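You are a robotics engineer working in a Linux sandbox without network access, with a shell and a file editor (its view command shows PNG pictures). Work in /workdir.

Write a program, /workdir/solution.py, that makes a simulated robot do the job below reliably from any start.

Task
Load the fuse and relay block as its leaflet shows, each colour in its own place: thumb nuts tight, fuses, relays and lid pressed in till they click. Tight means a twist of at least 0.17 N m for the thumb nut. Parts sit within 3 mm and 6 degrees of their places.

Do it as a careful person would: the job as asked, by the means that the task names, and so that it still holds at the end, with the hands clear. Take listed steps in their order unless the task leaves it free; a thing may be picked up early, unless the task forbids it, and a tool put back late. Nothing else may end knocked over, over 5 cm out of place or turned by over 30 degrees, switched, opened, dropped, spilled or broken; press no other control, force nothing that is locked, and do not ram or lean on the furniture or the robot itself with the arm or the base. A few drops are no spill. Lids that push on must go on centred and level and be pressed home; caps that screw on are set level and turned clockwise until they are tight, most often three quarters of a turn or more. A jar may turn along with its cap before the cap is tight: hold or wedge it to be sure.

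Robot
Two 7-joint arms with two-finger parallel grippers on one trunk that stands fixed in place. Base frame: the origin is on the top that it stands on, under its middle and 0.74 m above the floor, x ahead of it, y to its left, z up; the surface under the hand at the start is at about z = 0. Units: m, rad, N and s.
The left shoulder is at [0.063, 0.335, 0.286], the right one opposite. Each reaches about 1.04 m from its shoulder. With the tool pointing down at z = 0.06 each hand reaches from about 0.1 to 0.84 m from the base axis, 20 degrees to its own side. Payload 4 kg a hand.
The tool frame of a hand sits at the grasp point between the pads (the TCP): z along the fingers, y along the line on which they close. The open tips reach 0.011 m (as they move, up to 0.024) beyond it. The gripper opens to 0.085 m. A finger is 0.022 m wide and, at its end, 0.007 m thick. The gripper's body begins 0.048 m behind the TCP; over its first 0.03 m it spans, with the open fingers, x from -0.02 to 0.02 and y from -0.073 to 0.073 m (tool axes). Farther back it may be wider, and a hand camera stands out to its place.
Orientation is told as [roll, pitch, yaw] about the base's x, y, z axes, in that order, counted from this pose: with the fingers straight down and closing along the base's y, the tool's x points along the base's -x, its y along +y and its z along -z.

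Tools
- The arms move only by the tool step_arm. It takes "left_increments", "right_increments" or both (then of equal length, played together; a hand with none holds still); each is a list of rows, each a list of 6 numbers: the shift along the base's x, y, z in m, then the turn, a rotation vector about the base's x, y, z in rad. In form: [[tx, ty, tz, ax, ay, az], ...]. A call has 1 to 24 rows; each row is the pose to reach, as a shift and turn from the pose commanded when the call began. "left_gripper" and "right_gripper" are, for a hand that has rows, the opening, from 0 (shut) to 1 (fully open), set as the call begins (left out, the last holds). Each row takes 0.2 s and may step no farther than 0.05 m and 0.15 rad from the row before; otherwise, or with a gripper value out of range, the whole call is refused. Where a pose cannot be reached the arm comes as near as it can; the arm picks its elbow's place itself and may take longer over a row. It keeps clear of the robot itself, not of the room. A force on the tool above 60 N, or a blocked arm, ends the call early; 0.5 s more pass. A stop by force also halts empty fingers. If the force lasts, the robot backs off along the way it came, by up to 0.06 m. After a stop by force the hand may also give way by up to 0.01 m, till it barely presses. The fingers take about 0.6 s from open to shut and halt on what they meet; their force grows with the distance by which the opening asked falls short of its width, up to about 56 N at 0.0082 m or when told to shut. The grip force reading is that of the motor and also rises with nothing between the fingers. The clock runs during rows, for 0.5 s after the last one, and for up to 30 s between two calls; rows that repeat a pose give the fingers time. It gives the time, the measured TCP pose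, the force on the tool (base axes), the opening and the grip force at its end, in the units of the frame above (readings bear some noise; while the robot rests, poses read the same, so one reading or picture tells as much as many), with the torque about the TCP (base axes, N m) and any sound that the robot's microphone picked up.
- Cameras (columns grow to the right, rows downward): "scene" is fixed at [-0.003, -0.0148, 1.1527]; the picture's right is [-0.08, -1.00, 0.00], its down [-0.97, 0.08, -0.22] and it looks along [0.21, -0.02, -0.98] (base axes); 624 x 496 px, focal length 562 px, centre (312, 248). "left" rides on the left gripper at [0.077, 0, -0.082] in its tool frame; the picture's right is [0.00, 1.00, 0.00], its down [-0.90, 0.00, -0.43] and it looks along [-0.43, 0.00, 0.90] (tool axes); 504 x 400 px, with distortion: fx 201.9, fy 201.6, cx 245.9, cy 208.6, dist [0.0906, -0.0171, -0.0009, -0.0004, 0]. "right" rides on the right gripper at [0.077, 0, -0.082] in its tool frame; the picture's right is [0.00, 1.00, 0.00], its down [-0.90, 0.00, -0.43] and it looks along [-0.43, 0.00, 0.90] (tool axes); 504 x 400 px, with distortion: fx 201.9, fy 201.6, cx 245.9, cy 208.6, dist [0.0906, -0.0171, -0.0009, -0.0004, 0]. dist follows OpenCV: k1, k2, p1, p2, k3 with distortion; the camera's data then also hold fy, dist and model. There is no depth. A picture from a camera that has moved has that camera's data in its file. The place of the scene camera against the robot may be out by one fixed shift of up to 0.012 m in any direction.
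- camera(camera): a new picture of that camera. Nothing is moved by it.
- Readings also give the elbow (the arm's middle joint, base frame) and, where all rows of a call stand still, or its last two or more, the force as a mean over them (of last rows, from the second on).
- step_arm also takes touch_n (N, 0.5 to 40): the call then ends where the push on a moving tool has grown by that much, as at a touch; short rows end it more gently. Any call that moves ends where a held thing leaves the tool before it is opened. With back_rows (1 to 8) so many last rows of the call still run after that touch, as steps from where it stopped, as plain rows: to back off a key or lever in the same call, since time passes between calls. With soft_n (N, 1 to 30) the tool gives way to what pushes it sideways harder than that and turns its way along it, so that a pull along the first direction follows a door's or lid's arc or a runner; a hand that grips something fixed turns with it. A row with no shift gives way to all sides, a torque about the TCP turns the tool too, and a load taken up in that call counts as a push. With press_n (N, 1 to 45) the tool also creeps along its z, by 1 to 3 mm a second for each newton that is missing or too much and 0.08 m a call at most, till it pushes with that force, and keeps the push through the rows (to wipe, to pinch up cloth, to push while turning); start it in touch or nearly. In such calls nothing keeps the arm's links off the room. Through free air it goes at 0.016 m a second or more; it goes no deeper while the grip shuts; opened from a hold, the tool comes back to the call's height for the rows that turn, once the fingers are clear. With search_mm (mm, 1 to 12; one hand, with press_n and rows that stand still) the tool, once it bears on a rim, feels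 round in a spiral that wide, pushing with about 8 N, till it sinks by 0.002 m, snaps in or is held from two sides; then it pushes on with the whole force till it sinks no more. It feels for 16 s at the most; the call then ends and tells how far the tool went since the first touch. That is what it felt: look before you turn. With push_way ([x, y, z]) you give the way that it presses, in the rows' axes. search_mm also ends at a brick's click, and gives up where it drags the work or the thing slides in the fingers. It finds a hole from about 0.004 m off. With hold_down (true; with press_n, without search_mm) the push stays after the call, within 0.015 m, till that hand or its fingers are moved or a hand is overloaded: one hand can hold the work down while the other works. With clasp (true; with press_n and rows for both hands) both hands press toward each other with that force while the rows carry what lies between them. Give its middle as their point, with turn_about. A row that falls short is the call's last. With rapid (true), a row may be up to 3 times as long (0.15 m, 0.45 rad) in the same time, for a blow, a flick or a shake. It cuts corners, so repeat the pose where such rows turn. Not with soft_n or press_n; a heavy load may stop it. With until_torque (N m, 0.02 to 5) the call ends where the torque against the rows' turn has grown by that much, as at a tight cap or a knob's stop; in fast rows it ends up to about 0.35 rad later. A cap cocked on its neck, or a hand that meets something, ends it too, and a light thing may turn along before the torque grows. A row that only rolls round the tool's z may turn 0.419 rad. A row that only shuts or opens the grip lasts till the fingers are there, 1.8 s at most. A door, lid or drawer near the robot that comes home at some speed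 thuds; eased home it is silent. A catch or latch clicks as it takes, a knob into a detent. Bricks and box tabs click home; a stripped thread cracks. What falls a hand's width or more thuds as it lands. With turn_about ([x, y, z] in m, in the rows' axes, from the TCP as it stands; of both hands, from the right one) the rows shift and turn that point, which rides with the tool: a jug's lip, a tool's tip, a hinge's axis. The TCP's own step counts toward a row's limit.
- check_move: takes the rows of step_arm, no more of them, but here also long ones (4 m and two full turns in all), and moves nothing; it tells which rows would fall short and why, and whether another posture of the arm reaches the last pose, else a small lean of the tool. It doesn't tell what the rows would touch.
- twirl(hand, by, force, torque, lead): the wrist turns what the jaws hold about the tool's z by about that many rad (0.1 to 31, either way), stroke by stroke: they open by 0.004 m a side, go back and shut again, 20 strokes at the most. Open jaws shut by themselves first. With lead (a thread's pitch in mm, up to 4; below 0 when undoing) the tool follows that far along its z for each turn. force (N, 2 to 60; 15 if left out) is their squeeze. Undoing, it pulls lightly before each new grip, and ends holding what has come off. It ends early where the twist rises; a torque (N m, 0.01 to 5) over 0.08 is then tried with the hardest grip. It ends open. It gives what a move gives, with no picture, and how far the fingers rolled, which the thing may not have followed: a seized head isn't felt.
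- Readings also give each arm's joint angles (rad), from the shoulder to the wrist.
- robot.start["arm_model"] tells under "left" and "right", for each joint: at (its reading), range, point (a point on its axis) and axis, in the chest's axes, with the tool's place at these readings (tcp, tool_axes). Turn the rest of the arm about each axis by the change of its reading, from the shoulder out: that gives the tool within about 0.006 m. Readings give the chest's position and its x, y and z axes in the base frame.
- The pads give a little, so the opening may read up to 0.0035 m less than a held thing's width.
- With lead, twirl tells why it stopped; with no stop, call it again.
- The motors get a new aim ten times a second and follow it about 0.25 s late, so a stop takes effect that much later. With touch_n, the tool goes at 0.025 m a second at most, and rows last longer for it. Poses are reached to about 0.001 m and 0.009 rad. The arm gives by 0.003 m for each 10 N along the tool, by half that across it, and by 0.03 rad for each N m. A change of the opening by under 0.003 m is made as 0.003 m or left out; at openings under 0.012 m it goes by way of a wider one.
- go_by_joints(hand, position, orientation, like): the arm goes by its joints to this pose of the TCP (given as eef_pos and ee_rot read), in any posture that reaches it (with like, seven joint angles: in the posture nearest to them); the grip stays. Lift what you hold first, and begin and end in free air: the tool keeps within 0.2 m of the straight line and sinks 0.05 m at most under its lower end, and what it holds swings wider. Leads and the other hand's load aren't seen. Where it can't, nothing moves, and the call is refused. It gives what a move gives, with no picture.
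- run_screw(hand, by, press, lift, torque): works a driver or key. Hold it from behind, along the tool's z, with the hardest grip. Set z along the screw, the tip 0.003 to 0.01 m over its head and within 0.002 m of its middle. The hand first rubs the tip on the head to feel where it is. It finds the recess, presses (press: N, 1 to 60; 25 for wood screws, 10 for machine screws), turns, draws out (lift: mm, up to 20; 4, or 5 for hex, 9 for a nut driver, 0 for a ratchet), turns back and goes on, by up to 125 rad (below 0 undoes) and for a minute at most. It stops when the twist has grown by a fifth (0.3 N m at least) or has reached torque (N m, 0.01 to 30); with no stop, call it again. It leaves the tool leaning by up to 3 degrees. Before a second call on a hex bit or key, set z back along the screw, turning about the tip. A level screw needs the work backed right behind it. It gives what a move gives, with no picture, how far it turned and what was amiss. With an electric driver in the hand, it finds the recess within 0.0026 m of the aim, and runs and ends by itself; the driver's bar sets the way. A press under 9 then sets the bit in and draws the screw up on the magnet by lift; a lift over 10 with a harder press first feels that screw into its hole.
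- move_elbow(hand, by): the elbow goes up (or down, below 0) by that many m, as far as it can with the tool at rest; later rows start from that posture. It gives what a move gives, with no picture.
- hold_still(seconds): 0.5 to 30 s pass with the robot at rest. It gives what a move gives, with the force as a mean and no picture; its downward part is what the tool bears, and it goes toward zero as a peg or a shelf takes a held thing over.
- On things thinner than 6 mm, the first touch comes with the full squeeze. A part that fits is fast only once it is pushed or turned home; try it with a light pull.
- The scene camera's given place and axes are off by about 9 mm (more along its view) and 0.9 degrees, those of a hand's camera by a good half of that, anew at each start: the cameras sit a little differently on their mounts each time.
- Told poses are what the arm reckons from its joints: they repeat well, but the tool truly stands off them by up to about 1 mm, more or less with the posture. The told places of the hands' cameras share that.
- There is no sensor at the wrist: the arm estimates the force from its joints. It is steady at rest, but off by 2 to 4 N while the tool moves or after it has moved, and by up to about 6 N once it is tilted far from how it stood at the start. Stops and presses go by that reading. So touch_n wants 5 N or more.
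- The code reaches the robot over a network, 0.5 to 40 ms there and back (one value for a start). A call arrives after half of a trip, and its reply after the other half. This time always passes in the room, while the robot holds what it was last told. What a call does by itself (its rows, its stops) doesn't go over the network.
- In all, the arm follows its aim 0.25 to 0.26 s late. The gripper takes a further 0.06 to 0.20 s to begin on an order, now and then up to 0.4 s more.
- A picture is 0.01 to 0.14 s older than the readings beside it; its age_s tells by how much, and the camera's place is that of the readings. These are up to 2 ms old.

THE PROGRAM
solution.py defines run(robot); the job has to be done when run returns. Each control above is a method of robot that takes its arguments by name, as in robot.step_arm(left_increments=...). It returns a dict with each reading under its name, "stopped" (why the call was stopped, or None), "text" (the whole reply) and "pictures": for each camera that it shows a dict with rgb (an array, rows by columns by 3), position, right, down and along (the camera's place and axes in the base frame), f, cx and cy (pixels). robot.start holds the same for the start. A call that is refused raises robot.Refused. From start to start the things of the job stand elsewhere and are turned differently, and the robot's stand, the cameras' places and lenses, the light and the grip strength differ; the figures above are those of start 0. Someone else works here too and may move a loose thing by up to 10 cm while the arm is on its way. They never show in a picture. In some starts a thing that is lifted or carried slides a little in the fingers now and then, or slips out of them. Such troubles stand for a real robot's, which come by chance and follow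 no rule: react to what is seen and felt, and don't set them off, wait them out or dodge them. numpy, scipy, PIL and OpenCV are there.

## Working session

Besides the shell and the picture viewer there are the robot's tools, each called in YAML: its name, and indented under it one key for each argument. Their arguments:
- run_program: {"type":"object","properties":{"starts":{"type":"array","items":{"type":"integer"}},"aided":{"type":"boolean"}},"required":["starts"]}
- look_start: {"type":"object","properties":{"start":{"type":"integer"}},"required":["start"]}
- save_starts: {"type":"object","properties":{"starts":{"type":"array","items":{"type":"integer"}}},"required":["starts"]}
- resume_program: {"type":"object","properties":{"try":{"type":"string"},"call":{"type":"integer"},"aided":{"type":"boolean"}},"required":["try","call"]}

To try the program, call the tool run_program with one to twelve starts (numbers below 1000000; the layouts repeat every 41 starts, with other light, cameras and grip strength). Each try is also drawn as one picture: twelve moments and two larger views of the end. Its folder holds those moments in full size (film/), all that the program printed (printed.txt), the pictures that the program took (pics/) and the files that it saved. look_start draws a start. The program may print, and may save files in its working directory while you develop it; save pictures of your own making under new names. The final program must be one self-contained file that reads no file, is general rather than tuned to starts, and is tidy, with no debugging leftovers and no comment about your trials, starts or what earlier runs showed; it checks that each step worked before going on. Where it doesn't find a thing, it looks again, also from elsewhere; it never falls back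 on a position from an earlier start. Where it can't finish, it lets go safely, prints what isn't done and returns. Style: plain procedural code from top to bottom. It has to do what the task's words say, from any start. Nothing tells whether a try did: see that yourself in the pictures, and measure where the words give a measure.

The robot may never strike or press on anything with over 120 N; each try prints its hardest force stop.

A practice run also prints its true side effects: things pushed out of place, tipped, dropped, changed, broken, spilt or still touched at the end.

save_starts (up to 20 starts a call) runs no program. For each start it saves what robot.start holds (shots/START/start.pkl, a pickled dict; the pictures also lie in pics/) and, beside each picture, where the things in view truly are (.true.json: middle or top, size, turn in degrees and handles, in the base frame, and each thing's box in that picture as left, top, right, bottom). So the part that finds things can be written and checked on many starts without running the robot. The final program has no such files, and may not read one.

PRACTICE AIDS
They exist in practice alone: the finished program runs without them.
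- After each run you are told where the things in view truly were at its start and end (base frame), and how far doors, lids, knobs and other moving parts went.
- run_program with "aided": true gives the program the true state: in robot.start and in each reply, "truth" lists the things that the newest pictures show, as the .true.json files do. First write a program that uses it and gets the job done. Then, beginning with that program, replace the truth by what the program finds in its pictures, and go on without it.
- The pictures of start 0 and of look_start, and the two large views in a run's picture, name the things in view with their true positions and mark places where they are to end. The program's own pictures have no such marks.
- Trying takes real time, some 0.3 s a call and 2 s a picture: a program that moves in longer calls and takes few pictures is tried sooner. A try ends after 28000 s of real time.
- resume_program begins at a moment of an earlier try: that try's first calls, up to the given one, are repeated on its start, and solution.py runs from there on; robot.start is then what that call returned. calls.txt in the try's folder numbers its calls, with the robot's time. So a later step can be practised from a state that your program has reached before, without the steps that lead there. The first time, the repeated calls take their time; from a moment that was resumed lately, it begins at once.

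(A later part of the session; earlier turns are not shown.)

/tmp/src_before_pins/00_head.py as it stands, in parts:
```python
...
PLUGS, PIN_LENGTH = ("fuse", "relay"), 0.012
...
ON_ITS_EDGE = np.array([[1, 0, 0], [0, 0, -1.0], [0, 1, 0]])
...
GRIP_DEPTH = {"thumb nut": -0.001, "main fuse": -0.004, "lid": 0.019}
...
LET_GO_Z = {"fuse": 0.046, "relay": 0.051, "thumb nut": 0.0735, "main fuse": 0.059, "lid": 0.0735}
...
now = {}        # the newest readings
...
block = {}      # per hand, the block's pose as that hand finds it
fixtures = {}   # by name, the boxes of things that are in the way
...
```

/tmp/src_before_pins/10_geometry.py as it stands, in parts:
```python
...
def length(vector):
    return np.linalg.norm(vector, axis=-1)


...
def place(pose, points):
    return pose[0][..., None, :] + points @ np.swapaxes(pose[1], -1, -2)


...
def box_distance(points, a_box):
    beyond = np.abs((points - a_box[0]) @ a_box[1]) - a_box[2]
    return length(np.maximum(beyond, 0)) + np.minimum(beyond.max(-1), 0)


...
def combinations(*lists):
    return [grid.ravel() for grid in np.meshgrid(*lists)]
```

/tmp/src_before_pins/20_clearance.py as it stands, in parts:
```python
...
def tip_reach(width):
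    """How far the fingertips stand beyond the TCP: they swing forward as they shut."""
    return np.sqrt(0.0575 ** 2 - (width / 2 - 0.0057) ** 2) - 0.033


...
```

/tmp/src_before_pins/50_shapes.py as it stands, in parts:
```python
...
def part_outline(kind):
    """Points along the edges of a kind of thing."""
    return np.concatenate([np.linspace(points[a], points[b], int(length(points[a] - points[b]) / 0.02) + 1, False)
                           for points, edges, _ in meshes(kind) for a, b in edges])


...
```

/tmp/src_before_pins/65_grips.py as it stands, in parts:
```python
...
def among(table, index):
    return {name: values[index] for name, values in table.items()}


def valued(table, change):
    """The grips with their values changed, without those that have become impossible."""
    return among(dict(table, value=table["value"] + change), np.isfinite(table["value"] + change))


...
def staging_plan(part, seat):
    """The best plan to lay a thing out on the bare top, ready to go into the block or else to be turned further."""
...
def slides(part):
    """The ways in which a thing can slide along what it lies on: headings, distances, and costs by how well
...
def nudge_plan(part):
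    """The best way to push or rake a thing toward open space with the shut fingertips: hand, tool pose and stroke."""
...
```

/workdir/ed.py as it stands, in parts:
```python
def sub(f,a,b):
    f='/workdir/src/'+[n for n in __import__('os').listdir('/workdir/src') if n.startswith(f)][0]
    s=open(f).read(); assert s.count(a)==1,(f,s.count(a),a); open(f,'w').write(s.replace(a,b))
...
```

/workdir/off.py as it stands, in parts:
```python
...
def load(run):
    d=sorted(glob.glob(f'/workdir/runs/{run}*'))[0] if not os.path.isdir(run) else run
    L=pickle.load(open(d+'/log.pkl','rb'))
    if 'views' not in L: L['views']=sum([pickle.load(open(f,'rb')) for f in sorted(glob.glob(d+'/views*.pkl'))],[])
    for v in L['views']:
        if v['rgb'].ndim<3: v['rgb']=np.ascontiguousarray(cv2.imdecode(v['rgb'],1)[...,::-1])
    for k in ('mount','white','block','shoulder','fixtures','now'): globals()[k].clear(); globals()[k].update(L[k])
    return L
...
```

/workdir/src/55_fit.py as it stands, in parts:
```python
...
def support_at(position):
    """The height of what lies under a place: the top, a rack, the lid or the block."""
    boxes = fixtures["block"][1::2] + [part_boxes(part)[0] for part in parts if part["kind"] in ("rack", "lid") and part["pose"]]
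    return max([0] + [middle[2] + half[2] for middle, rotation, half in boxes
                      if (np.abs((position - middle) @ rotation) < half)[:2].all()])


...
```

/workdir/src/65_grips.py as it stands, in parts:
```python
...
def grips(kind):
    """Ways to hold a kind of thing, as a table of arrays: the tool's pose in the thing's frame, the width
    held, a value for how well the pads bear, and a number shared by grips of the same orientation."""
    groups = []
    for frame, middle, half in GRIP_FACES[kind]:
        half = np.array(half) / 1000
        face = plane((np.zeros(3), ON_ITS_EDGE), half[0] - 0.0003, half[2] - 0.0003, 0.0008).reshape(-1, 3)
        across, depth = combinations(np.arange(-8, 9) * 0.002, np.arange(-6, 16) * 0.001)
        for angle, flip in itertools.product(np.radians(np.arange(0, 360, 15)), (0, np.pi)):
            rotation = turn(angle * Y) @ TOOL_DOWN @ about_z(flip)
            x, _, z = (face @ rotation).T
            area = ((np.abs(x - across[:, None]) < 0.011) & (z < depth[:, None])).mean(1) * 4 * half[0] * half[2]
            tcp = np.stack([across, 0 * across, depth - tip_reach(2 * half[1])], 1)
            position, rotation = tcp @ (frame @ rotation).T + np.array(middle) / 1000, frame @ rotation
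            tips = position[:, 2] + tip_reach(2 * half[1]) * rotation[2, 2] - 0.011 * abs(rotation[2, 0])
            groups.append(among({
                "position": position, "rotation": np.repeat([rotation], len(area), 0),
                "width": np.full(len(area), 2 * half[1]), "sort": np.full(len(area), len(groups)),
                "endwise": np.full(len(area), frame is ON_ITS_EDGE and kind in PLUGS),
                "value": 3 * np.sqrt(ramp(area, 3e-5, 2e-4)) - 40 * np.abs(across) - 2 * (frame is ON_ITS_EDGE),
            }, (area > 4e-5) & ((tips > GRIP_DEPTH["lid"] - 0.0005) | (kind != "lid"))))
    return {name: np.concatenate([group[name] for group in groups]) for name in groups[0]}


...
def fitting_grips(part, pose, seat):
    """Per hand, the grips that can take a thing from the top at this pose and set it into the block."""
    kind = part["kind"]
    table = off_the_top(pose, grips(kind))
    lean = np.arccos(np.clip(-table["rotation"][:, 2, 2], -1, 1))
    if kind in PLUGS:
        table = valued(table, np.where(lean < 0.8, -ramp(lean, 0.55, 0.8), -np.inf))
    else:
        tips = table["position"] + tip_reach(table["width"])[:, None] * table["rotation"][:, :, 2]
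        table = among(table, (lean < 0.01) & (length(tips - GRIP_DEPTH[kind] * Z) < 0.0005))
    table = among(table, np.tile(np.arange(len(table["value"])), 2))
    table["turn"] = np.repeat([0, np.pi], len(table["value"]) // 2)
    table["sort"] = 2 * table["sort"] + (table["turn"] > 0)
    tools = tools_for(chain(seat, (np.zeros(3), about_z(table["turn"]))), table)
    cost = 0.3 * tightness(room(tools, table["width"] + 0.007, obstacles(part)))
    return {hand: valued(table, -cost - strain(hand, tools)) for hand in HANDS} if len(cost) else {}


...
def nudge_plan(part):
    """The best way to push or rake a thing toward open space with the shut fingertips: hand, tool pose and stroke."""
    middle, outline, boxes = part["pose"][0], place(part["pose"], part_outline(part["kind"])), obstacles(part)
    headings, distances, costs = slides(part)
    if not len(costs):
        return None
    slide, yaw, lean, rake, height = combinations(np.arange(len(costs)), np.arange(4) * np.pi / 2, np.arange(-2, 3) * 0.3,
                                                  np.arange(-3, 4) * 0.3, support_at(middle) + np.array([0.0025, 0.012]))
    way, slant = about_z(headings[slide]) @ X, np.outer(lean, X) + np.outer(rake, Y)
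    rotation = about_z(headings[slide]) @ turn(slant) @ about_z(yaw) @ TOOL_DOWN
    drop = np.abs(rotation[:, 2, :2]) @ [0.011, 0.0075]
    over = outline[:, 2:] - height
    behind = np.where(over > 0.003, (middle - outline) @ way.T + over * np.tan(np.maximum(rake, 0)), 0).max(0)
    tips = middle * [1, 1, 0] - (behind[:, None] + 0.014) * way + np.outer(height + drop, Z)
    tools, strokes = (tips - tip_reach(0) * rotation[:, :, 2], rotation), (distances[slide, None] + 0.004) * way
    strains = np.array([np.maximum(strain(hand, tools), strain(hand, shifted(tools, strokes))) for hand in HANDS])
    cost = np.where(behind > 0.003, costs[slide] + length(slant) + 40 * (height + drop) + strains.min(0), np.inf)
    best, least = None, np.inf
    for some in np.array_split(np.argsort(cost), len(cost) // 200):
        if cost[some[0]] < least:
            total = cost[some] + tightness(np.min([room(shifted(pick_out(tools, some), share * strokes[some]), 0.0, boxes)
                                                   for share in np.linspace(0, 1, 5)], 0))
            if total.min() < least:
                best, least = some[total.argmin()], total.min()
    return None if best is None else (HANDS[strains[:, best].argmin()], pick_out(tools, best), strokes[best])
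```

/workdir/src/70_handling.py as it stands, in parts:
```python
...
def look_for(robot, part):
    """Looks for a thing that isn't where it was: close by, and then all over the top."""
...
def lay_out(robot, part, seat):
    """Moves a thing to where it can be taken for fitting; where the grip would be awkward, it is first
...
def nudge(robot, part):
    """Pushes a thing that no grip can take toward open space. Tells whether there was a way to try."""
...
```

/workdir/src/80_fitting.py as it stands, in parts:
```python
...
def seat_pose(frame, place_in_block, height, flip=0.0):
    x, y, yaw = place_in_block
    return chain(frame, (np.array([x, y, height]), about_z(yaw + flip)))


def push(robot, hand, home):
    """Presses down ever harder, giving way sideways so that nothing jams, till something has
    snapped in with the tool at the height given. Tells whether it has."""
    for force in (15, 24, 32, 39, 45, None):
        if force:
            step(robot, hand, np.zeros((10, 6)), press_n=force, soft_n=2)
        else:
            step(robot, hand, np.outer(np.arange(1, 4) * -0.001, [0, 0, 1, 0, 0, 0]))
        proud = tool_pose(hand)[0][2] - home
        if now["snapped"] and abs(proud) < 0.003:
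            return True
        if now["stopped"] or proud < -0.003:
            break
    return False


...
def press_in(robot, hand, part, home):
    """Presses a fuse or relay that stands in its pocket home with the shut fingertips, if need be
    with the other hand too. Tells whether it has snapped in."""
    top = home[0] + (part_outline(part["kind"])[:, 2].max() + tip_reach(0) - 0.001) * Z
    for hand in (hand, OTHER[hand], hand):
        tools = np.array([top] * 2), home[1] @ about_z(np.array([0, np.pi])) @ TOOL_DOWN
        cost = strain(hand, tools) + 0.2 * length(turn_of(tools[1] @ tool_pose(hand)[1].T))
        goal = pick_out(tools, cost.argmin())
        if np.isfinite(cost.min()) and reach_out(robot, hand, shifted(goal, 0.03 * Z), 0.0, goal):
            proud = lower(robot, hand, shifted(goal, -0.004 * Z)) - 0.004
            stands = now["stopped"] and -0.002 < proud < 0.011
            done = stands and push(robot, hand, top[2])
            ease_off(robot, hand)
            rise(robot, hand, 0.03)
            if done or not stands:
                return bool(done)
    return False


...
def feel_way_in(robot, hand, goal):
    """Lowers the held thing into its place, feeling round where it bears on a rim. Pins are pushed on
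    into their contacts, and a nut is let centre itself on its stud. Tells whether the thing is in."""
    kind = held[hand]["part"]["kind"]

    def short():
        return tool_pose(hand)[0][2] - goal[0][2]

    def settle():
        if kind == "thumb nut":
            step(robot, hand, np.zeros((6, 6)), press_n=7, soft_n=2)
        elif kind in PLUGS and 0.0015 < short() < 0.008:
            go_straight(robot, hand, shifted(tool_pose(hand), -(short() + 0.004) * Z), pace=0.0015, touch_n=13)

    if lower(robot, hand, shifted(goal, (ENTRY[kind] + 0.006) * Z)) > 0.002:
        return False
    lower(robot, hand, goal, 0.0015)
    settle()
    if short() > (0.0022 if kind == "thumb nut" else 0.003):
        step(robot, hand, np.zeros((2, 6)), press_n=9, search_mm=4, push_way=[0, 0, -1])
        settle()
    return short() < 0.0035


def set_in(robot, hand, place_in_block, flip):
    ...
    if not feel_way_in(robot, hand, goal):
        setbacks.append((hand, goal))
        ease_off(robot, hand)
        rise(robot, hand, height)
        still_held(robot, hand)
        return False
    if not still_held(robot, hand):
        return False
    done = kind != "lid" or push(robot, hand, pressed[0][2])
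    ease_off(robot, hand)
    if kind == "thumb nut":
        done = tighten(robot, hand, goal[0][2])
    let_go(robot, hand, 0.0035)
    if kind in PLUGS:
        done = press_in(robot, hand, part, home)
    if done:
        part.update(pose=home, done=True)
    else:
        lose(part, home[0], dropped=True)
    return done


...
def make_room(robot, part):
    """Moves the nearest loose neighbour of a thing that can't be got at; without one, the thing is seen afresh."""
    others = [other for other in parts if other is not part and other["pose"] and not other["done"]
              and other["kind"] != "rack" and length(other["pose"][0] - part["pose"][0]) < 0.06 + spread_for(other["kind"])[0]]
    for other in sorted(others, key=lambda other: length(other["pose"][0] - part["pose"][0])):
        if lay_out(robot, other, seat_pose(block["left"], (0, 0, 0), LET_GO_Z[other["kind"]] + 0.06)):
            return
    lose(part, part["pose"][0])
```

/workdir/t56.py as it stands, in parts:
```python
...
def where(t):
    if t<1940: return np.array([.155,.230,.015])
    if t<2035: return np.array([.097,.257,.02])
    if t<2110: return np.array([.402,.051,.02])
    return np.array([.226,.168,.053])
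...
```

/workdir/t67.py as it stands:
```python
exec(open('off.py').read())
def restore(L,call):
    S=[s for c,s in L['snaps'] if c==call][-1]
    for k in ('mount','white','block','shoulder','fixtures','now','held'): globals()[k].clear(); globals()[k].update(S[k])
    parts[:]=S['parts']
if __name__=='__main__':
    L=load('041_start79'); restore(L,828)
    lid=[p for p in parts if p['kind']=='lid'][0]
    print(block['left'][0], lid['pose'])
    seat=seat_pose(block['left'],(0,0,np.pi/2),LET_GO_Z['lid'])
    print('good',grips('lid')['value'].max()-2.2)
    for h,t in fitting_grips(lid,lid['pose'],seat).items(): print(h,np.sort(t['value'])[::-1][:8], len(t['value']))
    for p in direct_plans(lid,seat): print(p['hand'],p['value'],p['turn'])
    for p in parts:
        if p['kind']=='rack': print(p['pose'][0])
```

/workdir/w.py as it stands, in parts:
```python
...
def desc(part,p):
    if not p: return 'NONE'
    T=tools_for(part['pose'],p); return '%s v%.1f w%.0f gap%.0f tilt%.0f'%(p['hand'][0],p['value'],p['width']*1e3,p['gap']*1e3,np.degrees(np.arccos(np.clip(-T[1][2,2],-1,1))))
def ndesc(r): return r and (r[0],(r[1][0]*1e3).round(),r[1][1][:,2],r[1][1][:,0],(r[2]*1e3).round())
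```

View /workdir/v/a.png

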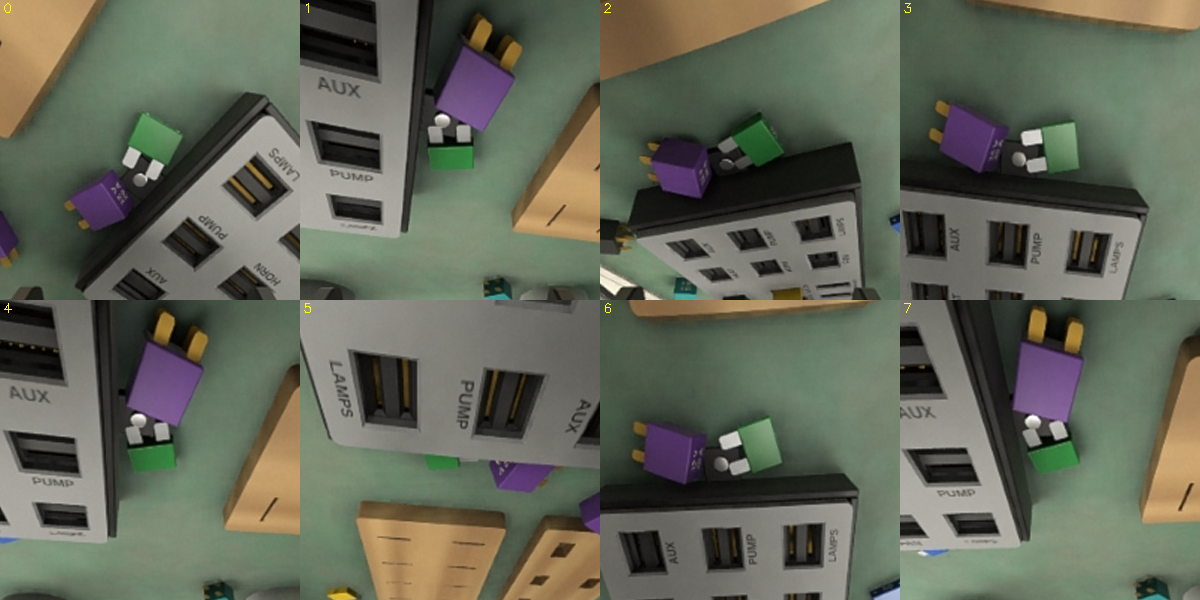

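```bash
cd /workdir && cat > t68.py <<'E'
exec(open('t67.py').read().split("if __name__")[0])
exec(open('w.py').read().split("def desc")[1].join(["def desc",""]))
L=load('041_start141'); restore(L,444)
p=[p for p in parts if p['colour']=='green' and not p['done']][0]
r=[p for p in parts if p['colour']=='purple' and p['pose'][0][2]>.013][0]
seat=seat_pose(block['left'],(-.051,.073,np.pi/2),.046)
print(p['pose'])
h,d,c=slides(p); print(np.degrees(h),d,c)
print('nudge',ndesc(nudge_plan(p)))
print('stage',desc(p,staging_plan(p,seat)))
print('relay stage',desc(r,staging_plan(r,seat_pose(block["left"], (0, 0, 0), LET_GO_Z['relay'] + 0.06))))
h,d,c=slides(r); print(np.degrees(h),d,c)
print('nudge',ndesc(nudge_plan(r)))
print([round(box_distance(place(p['pose'],part_outline('fuse')),b).min()*1e3,1) for b in fixtures['block']])
print([round(box_distance(place(r['pose'],part_outline('relay')),b).min()*1e3,1) for b in fixtures['block']])
E
python3 t68.py; cat src/55_fit.py
```

```text
(array([ 0.3 , -0.13,  0.  ]), array([[ 0.  , -0.23, -0.97],
       [ 0.  ,  0.97, -0.23],
       [ 1.  ,  0.  ,  0.  ]]))
[150. 165. 180. 195. 210. 225. 240. 255. 270. 285. 300. 315. 165. 180. 195. 210. 225. 240. 255. 270. 285. 300. 315. 180. 195. 210. 225. 240. 300. 315. 180. 195. 210.
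 330. 180. 195. 210.] [0.02 0.02 0.02 0.02 0.02 0.02 0.02 0.02 0.02 0.02 0.02 0.02 0.04 0.04 0.04 0.04 0.04 0.04 0.04 0.04 0.04 0.04 0.04 0.06 0.06 0.06 0.06 0.06 0.06 0.06 0.1  0.1  0.1
 0.1  0.14 0.14 0.14] [ 8.2   8.01  7.56  7.44  7.27  7.49  2.79  1.94  1.58  1.88  7.95  7.93  7.86  6.99  6.63  0.05 -0.57  1.02  6.85  6.78  6.73  1.54  7.4   6.68 -0.24  0.84  7.    7.4
  7.38  6.94 -1.   -1.6   0.04  6.22 -0.46 -0.77 -0.8 ]
nudge None
stage NONE
relay stage NONE
[  0.  15. 210. 225. 240. 255. 270. 285. 300. 315. 330. 345.   0. 210. 225. 240. 255. 270. 285. 300. 315. 330. 345.   0. 210. 225. 285.   0.   0.] [0.02 0.02 0.02 0.02 0.02 0.02 0.02 0.02 0.02 0.02 0.02 0.02 0.04 0.04 0.04 0.04 0.04 0.04 0.04 0.04 0.04 0.04 0.04 0.06 0.06 0.06 0.06 0.1  0.14] [ 7.69  8.03  8.21  7.87  1.19  0.47  0.23  0.6   0.7   6.82  7.29  7.56  7.14  1.78  0.91 -1.03  0.17 -0.31 -1.62 -1.61 -0.53  0.17  6.5   7.23  1.89  1.64  0.71  1.28
 -0.21]
nudge ('right', array([ 324., -143.,   39.]), array([-0.29,  0.29, -0.91]), array([-0.96, -0.04,  0.29]), array([144.,   0.,   0.]))
[np.float64(6.3), np.float64(10.3), np.float64(-3.0), np.float64(148.2), np.float64(0.4)]
[np.float64(5.3), np.float64(9.3), np.float64(2.8), np.float64(140.9), np.float64(9.2)]
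# ---------------------------------------------------------------- finding things

def sight_of(view, points, blockers):
    """The colours that a view shows at these points, and whether they are in plain sight."""
    position, rotation = eye(view)
    pixels = project(view, points)
    plain = sample(unhidden(view), pixels, cv2.INTER_NEAREST) * ((points - position) @ rotation[:, 2] > 0.01)
    low = np.minimum(points.reshape(-1, 3).min(0), position)
    high = np.maximum(points.reshape(-1, 3).max(0), position)
    for a_box in blockers:
        span = np.abs(a_box[1]) @ a_box[2]
        if (a_box[0] + span > low).all() and (a_box[0] - span < high).all():
            plain[plain > 0] = ~crosses(position, points[plain > 0], a_box)
    return sample(evenly_lit(view), pixels), plain.astype(np.float32)


def on_to_the_top(view, points):
    """Where the sight lines through these points end."""
    origin = eye(view)[0]
    return origin + (points - origin) * (origin[2] / np.maximum(origin[2] - points[..., 2:], 0.01))


def in_line_with(view, points, boxes):
    """Where the sight lines through these points meet one of the boxes, before or behind them."""
    origin, ends = eye(view)[0], on_to_the_top(view, points)
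    return np.any([crosses(origin, ends, (*a_box[:2], a_box[2] + 0.002)) for a_box in boxes], 0)


def grey_behind(view, points, rgb, part=None):
    """Where a grey pixel may just as well belong to the block, the robot, the leaflet, the lid or the room."""
    origin, ends = eye(view)[0], on_to_the_top(view, points)
    on_deck = place(invert(block[view["name"]]), origin + (ends - origin) * (1 - DECK_Z / origin[2]))
    x, y = on_deck[..., 0], on_deck[..., 1]
    on_light = (np.abs(x) < DECK_HALF[0] - 0.003) & (np.abs(y) < DECK_HALF[1] - 0.003) & (rgb.mean(-1) < 0.75)
    for px, py, half_x, half_y in POCKETS + [(*np.mean(STUDS, 0), 0.016, 0.042)]:
        on_light &= (np.abs(x - px) > half_x + 0.002) | (np.abs(y - py) > half_y + 0.002)
    return ~on_top(ends, 0) | (~on_light & in_line_with(view, points, sight_blockers(part, ("lid",))))


def sharpness(view, points):
    """1 for a point seen from straight above at 0.2 m, less from farther off or aslant."""
    toward = eye(view)[0] - points
    return 0.2 * toward[..., 2] / (toward * toward).sum(-1)


def overlay(views, points, colours):
    """For each colour, its share at these points as all the views show it together."""
    sums, total = dict.fromkeys(colours, np.zeros(points.shape[:-1], np.float32)), 1e-3
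    for view in views:
        rgb, plain = sight_of(view, points, sight_blockers())
        weight = plain * np.clip(sharpness(view, points), 0, 0.7).astype(np.float32) ** 3
        weight *= 1 - 0.9 * glare(rgb)
        total = total + weight
        for colour in colours:
            share = share_of(colour, rgb) * weight
            if colour in ("black", "grey"):
                share[share > 0] *= ~grey_behind(view, points[share > 0], rgb[share > 0])
            sums[colour] = sums[colour] + share
    return {colour: sums[colour] / total for colour in colours}


def best_views(views, points, count, blockers):
    """The views that show these points best, from ways that differ."""
    middle = points.mean(0)
    scores = np.array([sight_of(view, points, blockers)[1].mean() ** 2 * min(sharpness(view, middle), 1.2) for view in views])
    ways, chosen = unit(np.array([eye(view)[0] for view in views]) - middle), []
    while len(chosen) < count and scores.max() > 0.01:
        chosen.append(views[scores.argmax()])
        scores *= ramp(length(ways - ways[scores.argmax()]), 0, 0.7)
    return chosen


def scorer(part, views, screen, half, blockers, support=0.0, by_pins=False):
    """Makes a function that tells, for poses of a thing, how much of the right colour less how much of
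    the wrong colour its outline holds, and the outline's area. Both are reckoned on a screen near it.
    A relay is nearly a cube: where it may lie on any side, it is told by its pins, however thin they look."""
    cell, sheets = half / 70, []
    points = plane(screen, half, half, cell)
    twins = [part_boxes(other)[0] for other in others_near(part, screen[0], np.inf) if other["colour"] == part["colour"]]
    racks = [part_boxes(other)[0] for other in parts if other["kind"] == "rack" and other["pose"]]
    for view in views:
        rgb, plain = sight_of(view, points, blockers)
        shares = [share_of(layer[0] or part["colour"], rgb) for layer in SHAPES[part["kind"]]]
        shares[1:] = [share * (1 - glare(rgb) * grey_behind(view, points, rgb, part)) for share in shares[1:]]
        maps = [(share - 0.5) * plain for share in shares]
        maps[1:] = [0.7 * layer * (1 - shares[0] * (layer < 0)) for layer in maps[1:]]
        if part["colour"] in ("black", "grey"):
            maps[0] *= ~((maps[0] > 0) & grey_behind(view, points, rgb, part))
        if part["colour"] in HUES:
            hue, saturation, _ = tints(rgb)
            pale = 0.4 * of_hue(part["colour"], hue) * ramp(saturation, 0.04, 0.09) - 0.1
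            maps[0] += glare(rgb) * np.maximum(pale * plain - maps[0], 0)
        if part["kind"] == "main fuse":
            maps[0] -= 0.4 * plain * share_of("wood", rgb) * in_line_with(view, points, racks)
        if part["kind"] == "thumb nut":
            maps[0] += shares[1] * np.maximum(0.25 * plain - maps[0], 0)
        if by_pins:
            pins = cv2.morphologyEx(shares[1], cv2.MORPH_TOPHAT, np.ones((15, 15)))
            maps[0] += pins * np.maximum(-0.1 * plain - maps[0], 0)
            maps[1] = plain * (pins - 0.2 * (1 - shares[0]))
        if part["kind"] == "fuse":
            maps[1] *= ~((maps[1] > 0) & grey_behind(view, points, rgb, part))
        maps[0] *= ~((maps[0] > 0) & in_line_with(view, points, twins))
        sums = [(np.cumsum(layer, 1) - layer / 2).astype(np.float32) for layer in maps]
        toward = (eye(view)[0] - screen[0]) @ screen[1]
        sheets.append((toward, sums, min(abs(toward[2]) / (toward @ toward), 7)))
    along = (np.arange(8 if half < 0.1 else 24)[:, None] + 0.5) / (8 if half < 0.1 else 24)

    def score(poses):
        right = area = 0
        for layer, (corner_points, edges, faces) in enumerate(meshes(part["kind"])):
            world = place(poses, corner_points)
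            world[..., 2] = np.maximum(world[..., 2], support)
            local = (world - screen[0]) @ screen[1]
            for origin, sums, weight in sheets:
                flat = origin[:2] + (local[..., :2] - origin[:2]) * origin[2] / (origin[2] - local[..., 2:])
                flat = np.clip(flat[..., ::-1] / cell + 70, 0, 140).astype(np.float32)
                start, way = flat[:, edges[:, 0]], flat[:, edges[:, 1]] - flat[:, edges[:, 0]]
                pixels = (start[:, :, None] + along.astype(np.float32) * way[:, :, None]).reshape(len(flat), -1, 2)
                inside = (sample(sums[layer], pixels).reshape(len(flat), len(edges), -1).mean(2) * way[..., 1]) @ faces.T
                sizes = ((start[..., 0] + way[..., 0] / 2) * way[..., 1]) @ faces.T
                worth = weight * (2100 / (np.abs(sizes).sum(1) + 250) if layer and by_pins else 1)
                right = right + worth * (inside * np.sign(sizes)).sum(1)
                area = area + worth * np.abs(sizes).sum(1) * (0.35 if layer else 0.5)
        scale = cell ** 2 / sum(sheet[2] for sheet in sheets)
        return right * scale, area * scale

    return score


def improve(score, poses, spread, keep=(8, 4, 2, 1), settle=None):
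    """Climbs from the best of the poses by ever smaller random changes. The spread is a matrix whose
    rows are the changes allowed, each a shift and a turn. Gives the best pose, its score and its fill."""
    settle = settle or (lambda tried: tried)
    weights, poses = np.log(8.5 / np.arange(1, 9)), settle(poses)
    for stage, count in enumerate(keep):
        poses = pick_out(poses, np.argsort(-score(poses)[0])[:count])
        count = len(poses[0])
        for size in 0.78 ** np.arange(3 * stage, 3 * stage + (3 if count > 1 else 5)):
            changes = RANDOM.normal(size=(count, 16, len(spread))) @ spread * size
            changes = np.concatenate([changes, -changes], 1)
            tried = moved((np.repeat(poses[0], 32, 0), np.repeat(poses[1], 32, 0)), changes.reshape(-1, 6))
            best = np.argsort(-score(settle(tried))[0].reshape(count, 32))[:, :8]
            poses = settle(moved(poses, weights @ changes[np.arange(count)[:, None], best] / weights.sum()))
    right, area = score(poses)
    return pick_out(poses, 0), right[0], right[0] / max(area[0], 1e-9)


def support_at(position):
    """The height of what lies under a place: the top, a rack, the lid or the block."""
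    boxes = fixtures["block"][1::2] + [part_boxes(part)[0] for part in parts if part["kind"] in ("rack", "lid") and part["pose"]]
    return max([0] + [middle[2] + half[2] for middle, rotation, half in boxes
                      if (np.abs((position - middle) @ rotation) < half)[:2].all()])


def others_near(part, position, reach):
    return [other for other in parts if other is not part and other["pose"] and 0.012 < length(other["pose"][0] - position) < reach]


def neighbours(part, position):
    return sight_blockers(part) + [part_boxes(other)[0] for other in others_near(part, position, 0.07)]


def spread_for(kind):
    size = length(part_outline(kind)).max()
    return size, np.diag([0.002 + size / 50] * 3 + [0.003 / size + 0.02] * 3)


def may_lean(part, pose):
    outline = place(pose, part_outline(part["kind"]))
    return any(box_distance(outline, a_box).min() < 0.004 for a_box in sight_blockers(part) + obstacles(part))


def fit_thing(part, views, position, reach=0.004):
    """The pose of a thing whose body is near a position: (pose, score, fill). It lies in its usual way, unless it fits
    clearly better on another side, standing in a slot or leaning on a neighbour."""
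    kind = part["kind"]
    size, spread = spread_for(kind)
    support = support_at(position) if size < 0.1 else 0
    position = np.r_[position[:2], max(position[2], support + 0.009)]
    blockers = neighbours(part, position)
    views = best_views(views, position + corners(size * np.array([0.6, 0.6, 0.1])), 4, blockers)
    if not views:
        return None, 0, 0
    score = scorer(part, views, (position, np.eye(3)), 1.5 * size + 0.022 + reach, blockers, support,
                   by_pins=kind == "relay" and part.get("dropped"))

    def resting_at(level):
        return lambda poses: resting(kind, poses[0][:, 0], poses[0][:, 1], poses[1], level)

    def lying_on(sides, level):
        dx, dy, yaw, side = combinations([-reach, 0, reach], [-reach, 0, reach], np.arange(24) * np.pi / 12, range(len(sides)))
        bodies = position + np.stack([dx, dy, 0 * dx], 1), about_z(yaw) @ sides[side]
        return improve(score, chain(bodies, (-meshes(kind)[0][0].mean(0), UPRIGHT)), spread[[0, 1, 5]], settle=resting_at(level))

    fits = [(1.0, lying_on(SIDES[kind][:1], support))]
    if size < 0.1 and fits[0][1][2] > (-0.15 if part.get("dropped") else 0.1):
        fits.append((0.95 if part.get("dropped") else 0.86, lying_on(SIDES[kind][1:], support)))
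        if support or may_lean(part, fits[0][1][0]):
            starts = joined(*[moved(fit[0], RANDOM.normal(size=(150, 6)) @ spread * 2) for _, fit in fits])
            fits.append((0.86, improve(score, starts, spread[[0, 1, 3, 4, 5]], settle=resting_at(support))))
        if support and kind in PLUGS:
            fits.append((1.0, lying_on(UPRIGHT[None], support - PIN_LENGTH)))
        if support == DECK_Z and kind in PLUGS:
            fits.append((0.95, lying_on(UPSIDE_DOWN[None], POCKET_FLOOR_Z)))
    pose, right, fill = max(fits, key=lambda entry: entry[0] * entry[1][1])[1]
    if size < 0.1:
        around = score((pose[0] + about_z(np.arange(8) * np.pi / 4) @ X * 0.026, np.repeat([pose[1]], 8, 0)))
        blend = max(np.sort(around[0] / np.maximum(around[1], 1e-9))[-3], 0)
        right, fill = right * (1 - blend), fill - blend
    return pose, right, fill


def refit(part, view, guess):
    """A thing's pose by a single close view, with its tilt as guessed. Gives the pose and its fill."""
    size, spread = spread_for(part["kind"])
    position, rotation = guess
    spread = spread[[0, 1] if part["kind"] == "thumb nut" and abs(rotation[2, 2]) > 0.95 else [0, 1, 5]]
    score = scorer(part, [view], (position, np.eye(3)), 1.5 * size + 0.02, neighbours(part, position),
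                   support_at(position) if size < 0.1 else 0)
    starts = moved(guess, RANDOM.normal(size=(60, len(spread))) @ spread)
    return improve(score, starts, spread * 0.6, (3, 2, 1, 1))[::2]


def peaks(share, points, size, count):
    """The patches of this size in a map that stand out most from their surroundings: (strength, middle)."""
    cells = int(size / length(points[0, 1] - points[0, 0])) | 1
    full = cv2.GaussianBlur(cv2.blur(share, (cells, cells)) - cv2.blur(share, (4 * cells + 1,) * 2), (0, 0), cells / 6)
    full, found = full * on_top(points), []
    while len(found) < count and full.max() > 0.12:
        row, column = np.unravel_index(full.argmax(), full.shape)
        found.append((full.max(), points[row, column]))
        cv2.circle(full, (int(column), int(row)), int(1.3 * cells), 0, -1)
    return found


def on_top(points, margin=0.015):
    local = place(invert(block["left"]), points)
    return (np.abs(local[..., 0] - 0.025) < 0.395 - margin) & (np.abs(local[..., 1]) < 0.6 - margin)


def search(wanted, views, middle, half, heights, least=0.3):
    """Gives poses to those of the wanted things that the views show within a rectangle; a coloured thing needs
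    the least fill given. Where two kinds share a colour, a patch of it goes to the kind that fits it better."""
    sorts = sorted({(part["kind"], part["colour"]) for part in parts for other in wanted if part["colour"] == other["colour"]})
    grids = [plane((middle * [1, 1, 0] + height * Z, np.eye(3)), *half, 0.003) for height in heights]
    maps, found = [overlay(views, points, {colour for _, colour in sorts}) for points in grids], []
    for kind, colour in sorts:
        size = 0.8 * np.sort(np.ptp(meshes(kind)[0][0], axis=0))[1]
        alike = [part for part in parts if part["colour"] == colour]
        spots = [peak for points, shares in zip(grids, maps) for peak in peaks(shares[colour], points, size, len(alike) + 1)]
        taken = [part["pose"][0] for part in alike if part["pose"]]
        for _, spot in sorted(spots, key=lambda peak: -peak[0]):
            if all(length(spot - other) > size for other in taken):
                taken.append(spot)
                stand_in = {"kind": kind, "colour": colour, "dropped": any(part.get("dropped") for part in alike)}
                found.append((*fit_thing(stand_in, views, spot), kind, colour))
    taken = [part["pose"][0] for part in parts if part["pose"]]
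    for pose, _, fill, kind, colour in sorted(found, key=lambda entry: -entry[1]):
        if (fill > (least if colour in HUES else 0.3) and on_top(pose[0], spread_for(kind)[0] / 3)
                and all(length(pose[0] - other) > 0.017 for other in taken)):
            taken.append(pose[0])
            for part in [p for p in wanted if (p["kind"], p["colour"], p["pose"]) == (kind, colour, None)][:1]:
                part["pose"] = pose


def lid_by_handle(part, views, near):
    """The pose of a lid that may lie tilted, as its dark handle tells it; None if no handle with a lid round it is seen."""
    grids = [plane((near * [1, 1, 0] + height * Z, np.eye(3)), 0.18, 0.18, 0.003) for height in np.arange(0.06, 0.15, 0.02)]
    spots = [peak for points in grids for peak in peaks(overlay(views, points, ["dark"])["dark"], points, 0.015, 3)]
    yaw, along = combinations(np.arange(12) * np.pi / 12, [-0.02, 0, 0.02])
    found = [(0, None)]
    for _, spot in sorted(spots, key=lambda peak: -peak[0])[:12]:
        score = scorer({"kind": "handle", "colour": "dark"}, views, (spot, np.eye(3)), 0.09, sight_blockers())
        handle, _, fill = improve(score, (spot + along[:, None] * (about_z(yaw) @ Y), about_z(yaw)),
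                                  np.diag([0.004, 0.004, 0.006, 0.15, 0.15, 0.1]), (8, 4, 2, 1, 1))
        pose = chain(handle, (-HANDLE_Z * Z, np.eye(3)))
        if fill > 0.2 and pose[1][2, 2] > 0.6 and place(pose, part_outline("lid"))[:, 2].min() > -0.03:
            right, area = scorer(part, views, (pose[0], np.eye(3)), 0.25, sight_blockers())(pick_out(pose, None))
            found += [(fill + right[0] / area[0], pose)] * bool(right[0] > 0.2 * area[0])
    return max(found, key=lambda entry: entry[0])[1]
```

```bash
cd /workdir && ls -d runs/*start18 runs/*start59 runs/*start100 2>/dev/null; for r in runs/*start18; do echo $r; grep -n "green fuse" $r/trace.txt | cut -c1-170 | head -14; tail -2 $r/printed.txt; done
```

```text
runs/023_start18
runs/023_start18
10:[186 c119]    green fuse [546.6, -351.2, 4.5] up[1.0, 0.0, 0.0] None
14:[186 c119]    green fuse [304.6, -132.9, 4.5] up[1.0, 0.0, 0.0] None
56:[680 c201] == green fuse [-5.0, 101.0]
63:[717 c221]   !lost green fuse [215.9, 170.8, 4.5] False
65:[726 c230]   looked for green fuse [216.7, 171.2, 4.5] up[1.0, 0.0, 0.0] None true-bel [0.3, -0.2, 0.5] tilt 90 yaw -120.0
68:[732 c233]   !lost green fuse [216.7, 171.2, 4.5] False
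70:[741 c242]   looked for green fuse [216.8, 171.1, 4.5] up[1.0, 0.0, 0.0] None true-bel [0.2, -0.1, 0.5] tilt 90 yaw -120.0
73:[747 c245]   !lost green fuse [216.8, 171.1, 4.5] False
75:[755 c254]   looked for green fuse [216.7, 171.0, 4.5] up[1.0, 0.0, 0.0] None true-bel [0.3, 0.0, 0.5] tilt 90 yaw -120.0
78:[758 c257]   !lost green fuse [216.7, 171.0, 4.5] False
80:[766 c266]   looked for green fuse [216.7, 171.0, 4.5] up[1.0, 0.0, 0.0] None true-bel [0.3, 0.0, 0.5] tilt 90 yaw -120.0
83:[773 c269]   !lost green fuse [216.7, 171.0, 4.5] False
85:[782 c278]   looked for green fuse [216.9, 171.0, 4.5] up[1.0, 0.0, 0.0] None true-bel [0.1, -0.0, 0.5] tilt 90 yaw -120.0
88:[784 c281]   !lost green fuse [216.9, 171.0, 4.5] False
Not done: green fuse, yellow fuse, blue fuse, black relay, purple relay, purple relay, teal relay, teal relay, black relay, grey lid
```

```bash
cd /workdir && cat t48.py; cat ed.py; cat res.sh; cat src/x_res.py; cat build.sh
```

```text
exec(open('t47.py').read().split("if __name__")[0])
rng=np.random.default_rng(int(sys.argv[1])); n=0
while n<int(sys.argv[2]):
    bx,by=rng.choice([.225,.275,.325]),rng.choice([-.14,-.09,-.04,.06,.16]); kind=rng.choice(['fuse','fuse','relay','thumb nut','main fuse'])
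    x,y=rng.uniform(0,.6),by+rng.uniform(-.5,.5); yaw=rng.uniform(-180,180)
    p,=world(bx,by,[(bx-.03,by-.3),(bx+.12,by-.3)],None,[(kind,x,y,yaw)])
    o=place(p['pose'],part_outline(kind)); d=min(box_distance(o,b).min() for b in obstacles(p)+sight_blockers(p))
    if not 0<d<.015 or not on_top(p['pose'][0]): continue
    n+=1; ok,out=sim(p)
    if not ok or len(out)>2: print('OK ' if ok else 'BAD',kind,(bx,by),'at %.0f %.0f yaw %.0f'%(x*1e3,y*1e3,yaw),out,flush=True)
print('done',n)
def sub(f,a,b):
    f='/workdir/src/'+[n for n in __import__('os').listdir('/workdir/src') if n.startswith(f)][0]
    s=open(f).read(); assert s.count(a)==1,(f,s.count(a),a); open(f,'w').write(s.replace(a,b))
def fn(f,name,new):
    """replace a whole top-level function"""
    import re
    f='/workdir/src/'+[n for n in __import__('os').listdir('/workdir/src') if n.startswith(f)][0]
    s=open(f).read(); m=re.search(r'^def '+name+r'\(.*?(?=^\n\n\S|\Z)',s,re.S|re.M); assert m,name
    open(f,'w').write(s[:m.start()]+new.strip('\n')+'\n'+s[m.end():])
#!/bin/bash
# res.sh RUNDIR CALL NSTEPS : debug build that resumes at a logged fit_one and does NSTEPS steps
cat > src/x_res.py <<F
def run(robot):
    t=time.process_time(); L=restore('/workdir/$1/log.pkl',$2); note(robot.start); robot=Counted(robot)
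    colours='green blue red yellow red green yellow blue black purple purple teal teal black'.split()
    steps = ([("main fuse", "orange", (*np.mean(STUDS, 0), np.pi / 2))] + [("thumb nut", "red", (*stud, 0)) for stud in STUDS]
             + [("fuse", colour, (*pocket, np.pi / 2)) for colour, pocket in zip(colours, FUSE_POCKETS)]
             + [("relay", colour, (*pocket, 0)) for colour, pocket in zip(colours[len(FUSE_POCKETS):], RELAY_POCKETS)]
             + [("lid", "grey", (0, 0, np.pi / 2))])
    k=sum(p['done'] for p in parts)
    try:
        for s in steps[k:k+$3]:
            if not fit_one(robot,*s): break
        withdraw(robot)
    except Exception: T(traceback.format_exc()); print('CRASH')
    T('cpu',time.process_time()-t); dump()
F
./build.sh src/90_run.py src/x_log.py src/x_res.py
def run(robot):
    t=time.process_time(); L=restore('/workdir/runs/023_start9/log.pkl',260); note(robot.start); robot=Counted(robot)
    colours='green blue red yellow red green yellow blue black purple purple teal teal black'.split()
    steps = ([("main fuse", "orange", (*np.mean(STUDS, 0), np.pi / 2))] + [("thumb nut", "red", (*stud, 0)) for stud in STUDS]
             + [("fuse", colour, (*pocket, np.pi / 2)) for colour, pocket in zip(colours, FUSE_POCKETS)]
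             + [("relay", colour, (*pocket, 0)) for colour, pocket in zip(colours[len(FUSE_POCKETS):], RELAY_POCKETS)]
             + [("lid", "grey", (0, 0, np.pi / 2))])
    k=sum(p['done'] for p in parts)
    try:
        for s in steps[k:k+1]:
            if not fit_one(robot,*s): break
        withdraw(robot)
    except Exception: T(traceback.format_exc()); print('CRASH')
    T('cpu',time.process_time()-t); dump()
#!/bin/bash
cd /workdir; { for f in src/[0-8]*.py; do cat $f; echo; echo; done; cat ${@:-src/90_run.py}; } > solution.py; python3 -m py_compile solution.py
```

```bash
cd /workdir && cat > p9.py <<'E'
from ed import *
sub('65','''    held, a value for how well the pads bear, and a number shared by grips of the same orientation."""''',
'''    held, a value for how well the pads bear, a number shared by grips of the same orientation, and whether
    the grip is end to end, or centred at the kind's own depth."""''')
sub('65','''                "endwise": np.full(len(area), frame is ON_ITS_EDGE and kind in PLUGS),
''','''                "endwise": np.full(len(area), frame is ON_ITS_EDGE and kind in PLUGS),
                "centred": (across == 0) & (np.abs(tips - GRIP_DEPTH.get(kind, 1)) < 0.0005),
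''')
sub('65','''        tips = table["position"] + tip_reach(table["width"])[:, None] * table["rotation"][:, :, 2]
        table = among(table, (lean < 0.01) & (length(tips - GRIP_DEPTH[kind] * Z) < 0.0005))
''','''        table = valued(table, np.where(table["centred"] & (lean < (0.3 if kind == "lid" else 0.01)), -5 * lean, -np.inf))
''')
sub('80','press_n=force, soft_n=2)','press_n=force, soft_n=2, push_way=[0, 0, -1])')
sub('65','''    slide, yaw, lean, rake, height = combinations(np.arange(len(costs)), np.arange(4) * np.pi / 2, np.arange(-2, 3) * 0.3,
                                                  np.arange(-3, 4) * 0.3, support_at(middle) + np.array([0.0025, 0.012]))
''','''    slide, yaw, lean, rake, height, aside = combinations(
        np.arange(len(costs)), np.arange(4) * np.pi / 2, np.arange(-2, 3) * 0.3, np.arange(-3, 4) * 0.3,
        support_at(middle) + np.array([0.0025, 0.012]), [0, -0.011, 0.011])
''')
sub('65','''    tips = middle * [1, 1, 0] - (behind[:, None] + 0.014) * way + np.outer(height + drop, Z)
''','''    tips = middle * [1, 1, 0] - (behind[:, None] + 0.014) * way + aside[:, None] * np.cross(Z, way) + np.outer(height + drop, Z)
''')
sub('65','''    cost = np.where(behind > 0.003, costs[slide] + length(slant) + 40 * (height + drop) + strains.min(0), np.inf)
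''','''    cost = costs[slide] + length(slant) + 40 * (height + drop) + 200 * np.abs(aside) + strains.min(0)
    cost[behind < 0.003] = np.inf
''')
sub('80','''        if lay_out(robot, other, seat_pose(block["left"], (0, 0, 0), LET_GO_Z[other["kind"]] + 0.06)):
            return
''','''        if lay_out(robot, other, seat_pose(block["left"], (0, 0, 0), LET_GO_Z[other["kind"]] + 0.06)) or nudge(robot, other):
            if not other["pose"]:
                look_for(robot, other)
            return
''')
E
python3 p9.py && python3 t67.py && cat >> t68.py <<'E'
r['pose']=None
t=time.time(); print('nudge',ndesc(nudge_plan(p)),time.time()-t)
E
python3 t68.py | tail -8
```

```text
[0.27 0.21 0.  ] (array([0.3 , 0.51, 0.04]), array([[ 1.  ,  0.08,  0.  ],
       [-0.08,  1.  ,  0.  ],
       [ 0.  ,  0.  ,  1.  ]]))
good 0.7999999999999998
left [1.69 1.69 1.43 1.43] 4
right [3.   3.   3.   3.   1.69 1.69 1.69 1.69] 12
left 1.6910030610042512 3.141592653589793
left 1.4257568287296203 3.141592653589793
[ 0.25 -0.09  0.01]
[ 0.4  -0.09  0.01]
stage NONE
relay stage NONE
[  0.  15. 210. 225. 240. 255. 270. 285. 300. 315. 330. 345.   0. 210. 225. 240. 255. 270. 285. 300. 315. 330. 345.   0. 210. 225. 285.   0.   0.] [0.02 0.02 0.02 0.02 0.02 0.02 0.02 0.02 0.02 0.02 0.02 0.02 0.04 0.04 0.04 0.04 0.04 0.04 0.04 0.04 0.04 0.04 0.04 0.06 0.06 0.06 0.06 0.1  0.14] [ 7.69  8.03  8.21  7.87  1.19  0.47  0.23  0.6   0.7   6.82  7.29  7.56  7.14  1.78  0.91 -1.03  0.17 -0.31 -1.62 -1.61 -0.53  0.17  6.5   7.23  1.89  1.64  0.71  1.28
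 -0.21]
nudge ('right', array([ 324., -143.,   39.]), array([-0.29,  0.29, -0.91]), array([-0.96, -0.04,  0.29]), array([144.,   0.,   0.]))
[np.float64(6.3), np.float64(10.3), np.float64(-3.0), np.float64(148.2), np.float64(0.4)]
[np.float64(5.3), np.float64(9.3), np.float64(2.8), np.float64(140.9), np.float64(9.2)]
nudge ('right', array([ 338., -146.,   28.]), array([-0.53,  0.53, -0.66]), array([0.17, 0.83, 0.53]), array([-104.,    0.,    0.])) 1.3440871238708496
```

```bash
cd /workdir && ./res.sh runs/041_start79 828 1 && sed -n 826,830p runs/041_start79/calls.txt | cut -c1-150; grep -n "1860" runs/041_start79/calls.txt | cut -c1-120 | head; grep -n " 1116\.\| 1115\." runs/041_start141/calls.txt | cut -c1-120 | head
```

```text
826 1858.1 s step_arm
827 1858.8 s step_arm
828 1859.7 s step_arm
829 1859.9 s check_move
830 1863.1 s step_arm
443:443 1115.6 s step_arm
444:444 1116.5 s step_arm
445:445 1116.6 s check_move
```

resume_program:
  try: "041_start79"
  call: 828
  aided: true

```text
start 79: the program ran to its end; ended at 2046 s after 113 calls; force stops 0; side effects: none; picture: runs/042_start79/film.png
truly, at the start (base frame, m): main fuse middle [0.372, 0.354, 0.007], turned 88.0 degrees; maxi fuse middle [0.418, 0.068, 0.005], turned 24.0 degrees; maxi fuse middle [0.109, -0.174, 0.005], turned 50.0 degrees; maxi fuse middle [0.055, 0.076, 0.005], turned 67.0 degrees; maxi fuse middle [0.322, -0.26, 0.005], turned 152.0 degrees; maxi fuse middle [0.406, 0.129, 0.005], turned -177.0 degrees; maxi fuse middle [0.528, -0.117, 0.005], turned -83.0 degrees; maxi fuse middle [0.359, 0.061, 0.005], turned 145.0 degrees; maxi fuse middle [0.117, -0.261, 0.005], turned 57.0 degrees; plug-in relay middle [0.525, -0.055, 0.011], turned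 -90.0 degrees; plug-in relay middle [0.268, -0.228, 0.011], turned -2.0 degrees; plug-in relay middle [0.132, 0.121, 0.011], turned 68.0 degrees; plug-in relay middle [0.126, 0.21, 0.011], turned -22.0 degrees; plug-in relay middle [0.163, 0.055, 0.011], turned 6.0 degrees; plug-in relay middle [0.219, 0.06, 0.011], turned -137.0 degrees; thumb nut middle [0.43, 0.353, 0.013], turned 50.0 degrees
truly, at the end (base frame, m): main fuse middle [0.327, 0.262, 0.059], turned -90.0 degrees; maxi fuse middle [0.224, 0.311, 0.042], turned -90.0 degrees; maxi fuse middle [0.224, 0.283, 0.041], turned -90.0 degrees; maxi fuse middle [0.224, 0.255, 0.042], turned -90.0 degrees; maxi fuse middle [0.27, 0.283, 0.042], turned -90.0 degrees; maxi fuse middle [0.27, 0.311, 0.041], turned -90.0 degrees; maxi fuse middle [0.224, 0.227, 0.041], turned -90.0 degrees; maxi fuse middle [0.27, 0.255, 0.042], turned -90.0 degrees; maxi fuse middle [0.27, 0.227, 0.042], turned -90.0 degrees; plug-in relay middle [0.275, 0.12, 0.046], turned -90.0 degrees; plug-in relay middle [0.324, 0.17, 0.046], turned -90.0 degrees; plug-in relay middle [0.324, 0.121, 0.046], turned -90.0 degrees; plug-in relay middle [0.226, 0.171, 0.046], turned -90.0 degrees; plug-in relay middle [0.226, 0.12, 0.046], turned -90.0 degrees; plug-in relay middle [0.275, 0.17, 0.046], turned -90.0 degrees; thumb nut middle [0.327, 0.287, 0.066], turned -21.0 degrees
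```

```bash
cd /workdir && cut -c1-190 runs/042_start79/trace.txt | head -40; cat runs/042_start79/printed.txt | tail -3; grep -n "press_n\|snap" runs/042_start79/calls.txt | tail -5; ./res.sh runs/041_start141 444 12
```

```text
[1860 c828] == grey lid [0.0, 0.0]
[1860 c828]   take left direct [300.0, 505.3, 36.0] up[0.0, 0.0, 1.0] v1.7 w14 gap8 tilt15
[1864 c831]     refit [-3.0, 3.9, 0.0] 1.5deg fill 0.75 
[1875 c838]     held: seen [0, 0, 0] 0mrad 
[1881 c840]       step p [281.3, 210.5, 126.0] F [1.2, -1.0, -1.7] w 14.0 | stopped in row 7 (left hand): TOUCH
[1891 c841]       step p [283.3, 210.1, 123.0] F [3.1, -3.5, -7.7] w 14.0 | the left tool went since the first touch: [0.0013, -0.0005, -0.002] heard: snap stopped in row 2 (left hand): it s
[1891 c841]     in [3.2, -0.6, 3.5]
[1904 c847]   !push failed from 4.7 to 4.4 F [-1.3, 0.9, 49.7] drift [0.1, -0.2] 0.01
[1909 c851]   !lost grey lid [274.9, 210.7, 72.3] True
[1925 c866]   looked for grey lid [274.6, 212.7, 70.0] up[0.08, 0.05, 1.0] None 
[1925 c866]   take left stage [274.6, 212.7, 70.0] up[0.08, 0.05, 1.0] v3.9 w14 gap8 tilt18
[1932 c869]     refit [-3.0, -8.5, 0.0] 0.8deg fill 0.25 
[1938 c873]       step p [283.6, 208.4, 130.8] F [-0.4, -2.0, -3.8] w 14.0 | heard: pop
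[1939 c874]       step p [283.2, 208.6, 159.3] F [-0.1, -2.7, -3.2] w 0.0 | stopped in row 2 (left hand): the held thing left the tool
[1939 c874]   !lost grey lid [283.2, 208.6, 159.3] True
[1940 c875]   !take failed
[1956 c890]   looked for grey lid [276.6, 220.0, 74.6] up[-0.02, -0.02, 1.0] None 
[1956 c890]   take left stage [276.6, 220.0, 74.6] up[-0.02, -0.02, 1.0] v3.4 w14 gap8 tilt14
[1961 c893]     refit [-2.1, -0.6, 0.0] 0.7deg fill 0.17 
[1986 c905]   !lost grey lid [245.8, 530.9, 36.0] False
[1986 c905]     set down True [245.8, 530.9, 36.0] None
[2002 c920]   looked for grey lid [246.3, 532.7, 36.0] up[0.0, 0.0, 1.0] None 
[2002 c920]   take left direct [246.3, 532.7, 36.0] up[0.0, 0.0, 1.0] v1.4 w14 gap8 tilt15
[2007 c923]     refit [1.2, -1.1, 0.0] 0.7deg fill 0.64 
[2026 c932]     held: seen [0, 0, 0] 0mrad 
[2032 c934]     in [1.4, -0.6, 0.6]
[2034 c935]     push from 1.8 to -0.4 F [2.1, -1.5, 13.3] drift [0.3, -0.1] 0.001
[2046 c941] cpu 9.735
```

```bash
cd /workdir && cat > p9.py <<'E'
from ed import *
sub('80','''    return short() < 0.0035
''','''    return short() < 0.0035 or now["snapped"]
''')
sub('80','''    done = kind != "lid" or push(robot, hand, pressed[0][2])
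''','''    done = kind == "main fuse" or (kind == "lid" and push(robot, hand, pressed[0][2]))
''')
sub('80','''    if kind in PLUGS:
        done = press_in(robot, hand, part, home)
''','''    if not done and kind != "thumb nut":
        done = press_in(robot, hand, part, home)
''')
sub('80','''    """Presses a fuse or relay that stands in its pocket home with the shut fingertips, if need be
    with the other hand too. Tells whether it has snapped in."""''','''    """Presses a fuse, relay or lid that stands in its place home with the shut fingertips, if need be
    with the other hand too. Tells whether it has snapped in."""''')
E
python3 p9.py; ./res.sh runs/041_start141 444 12
```

```text
(no output)
```

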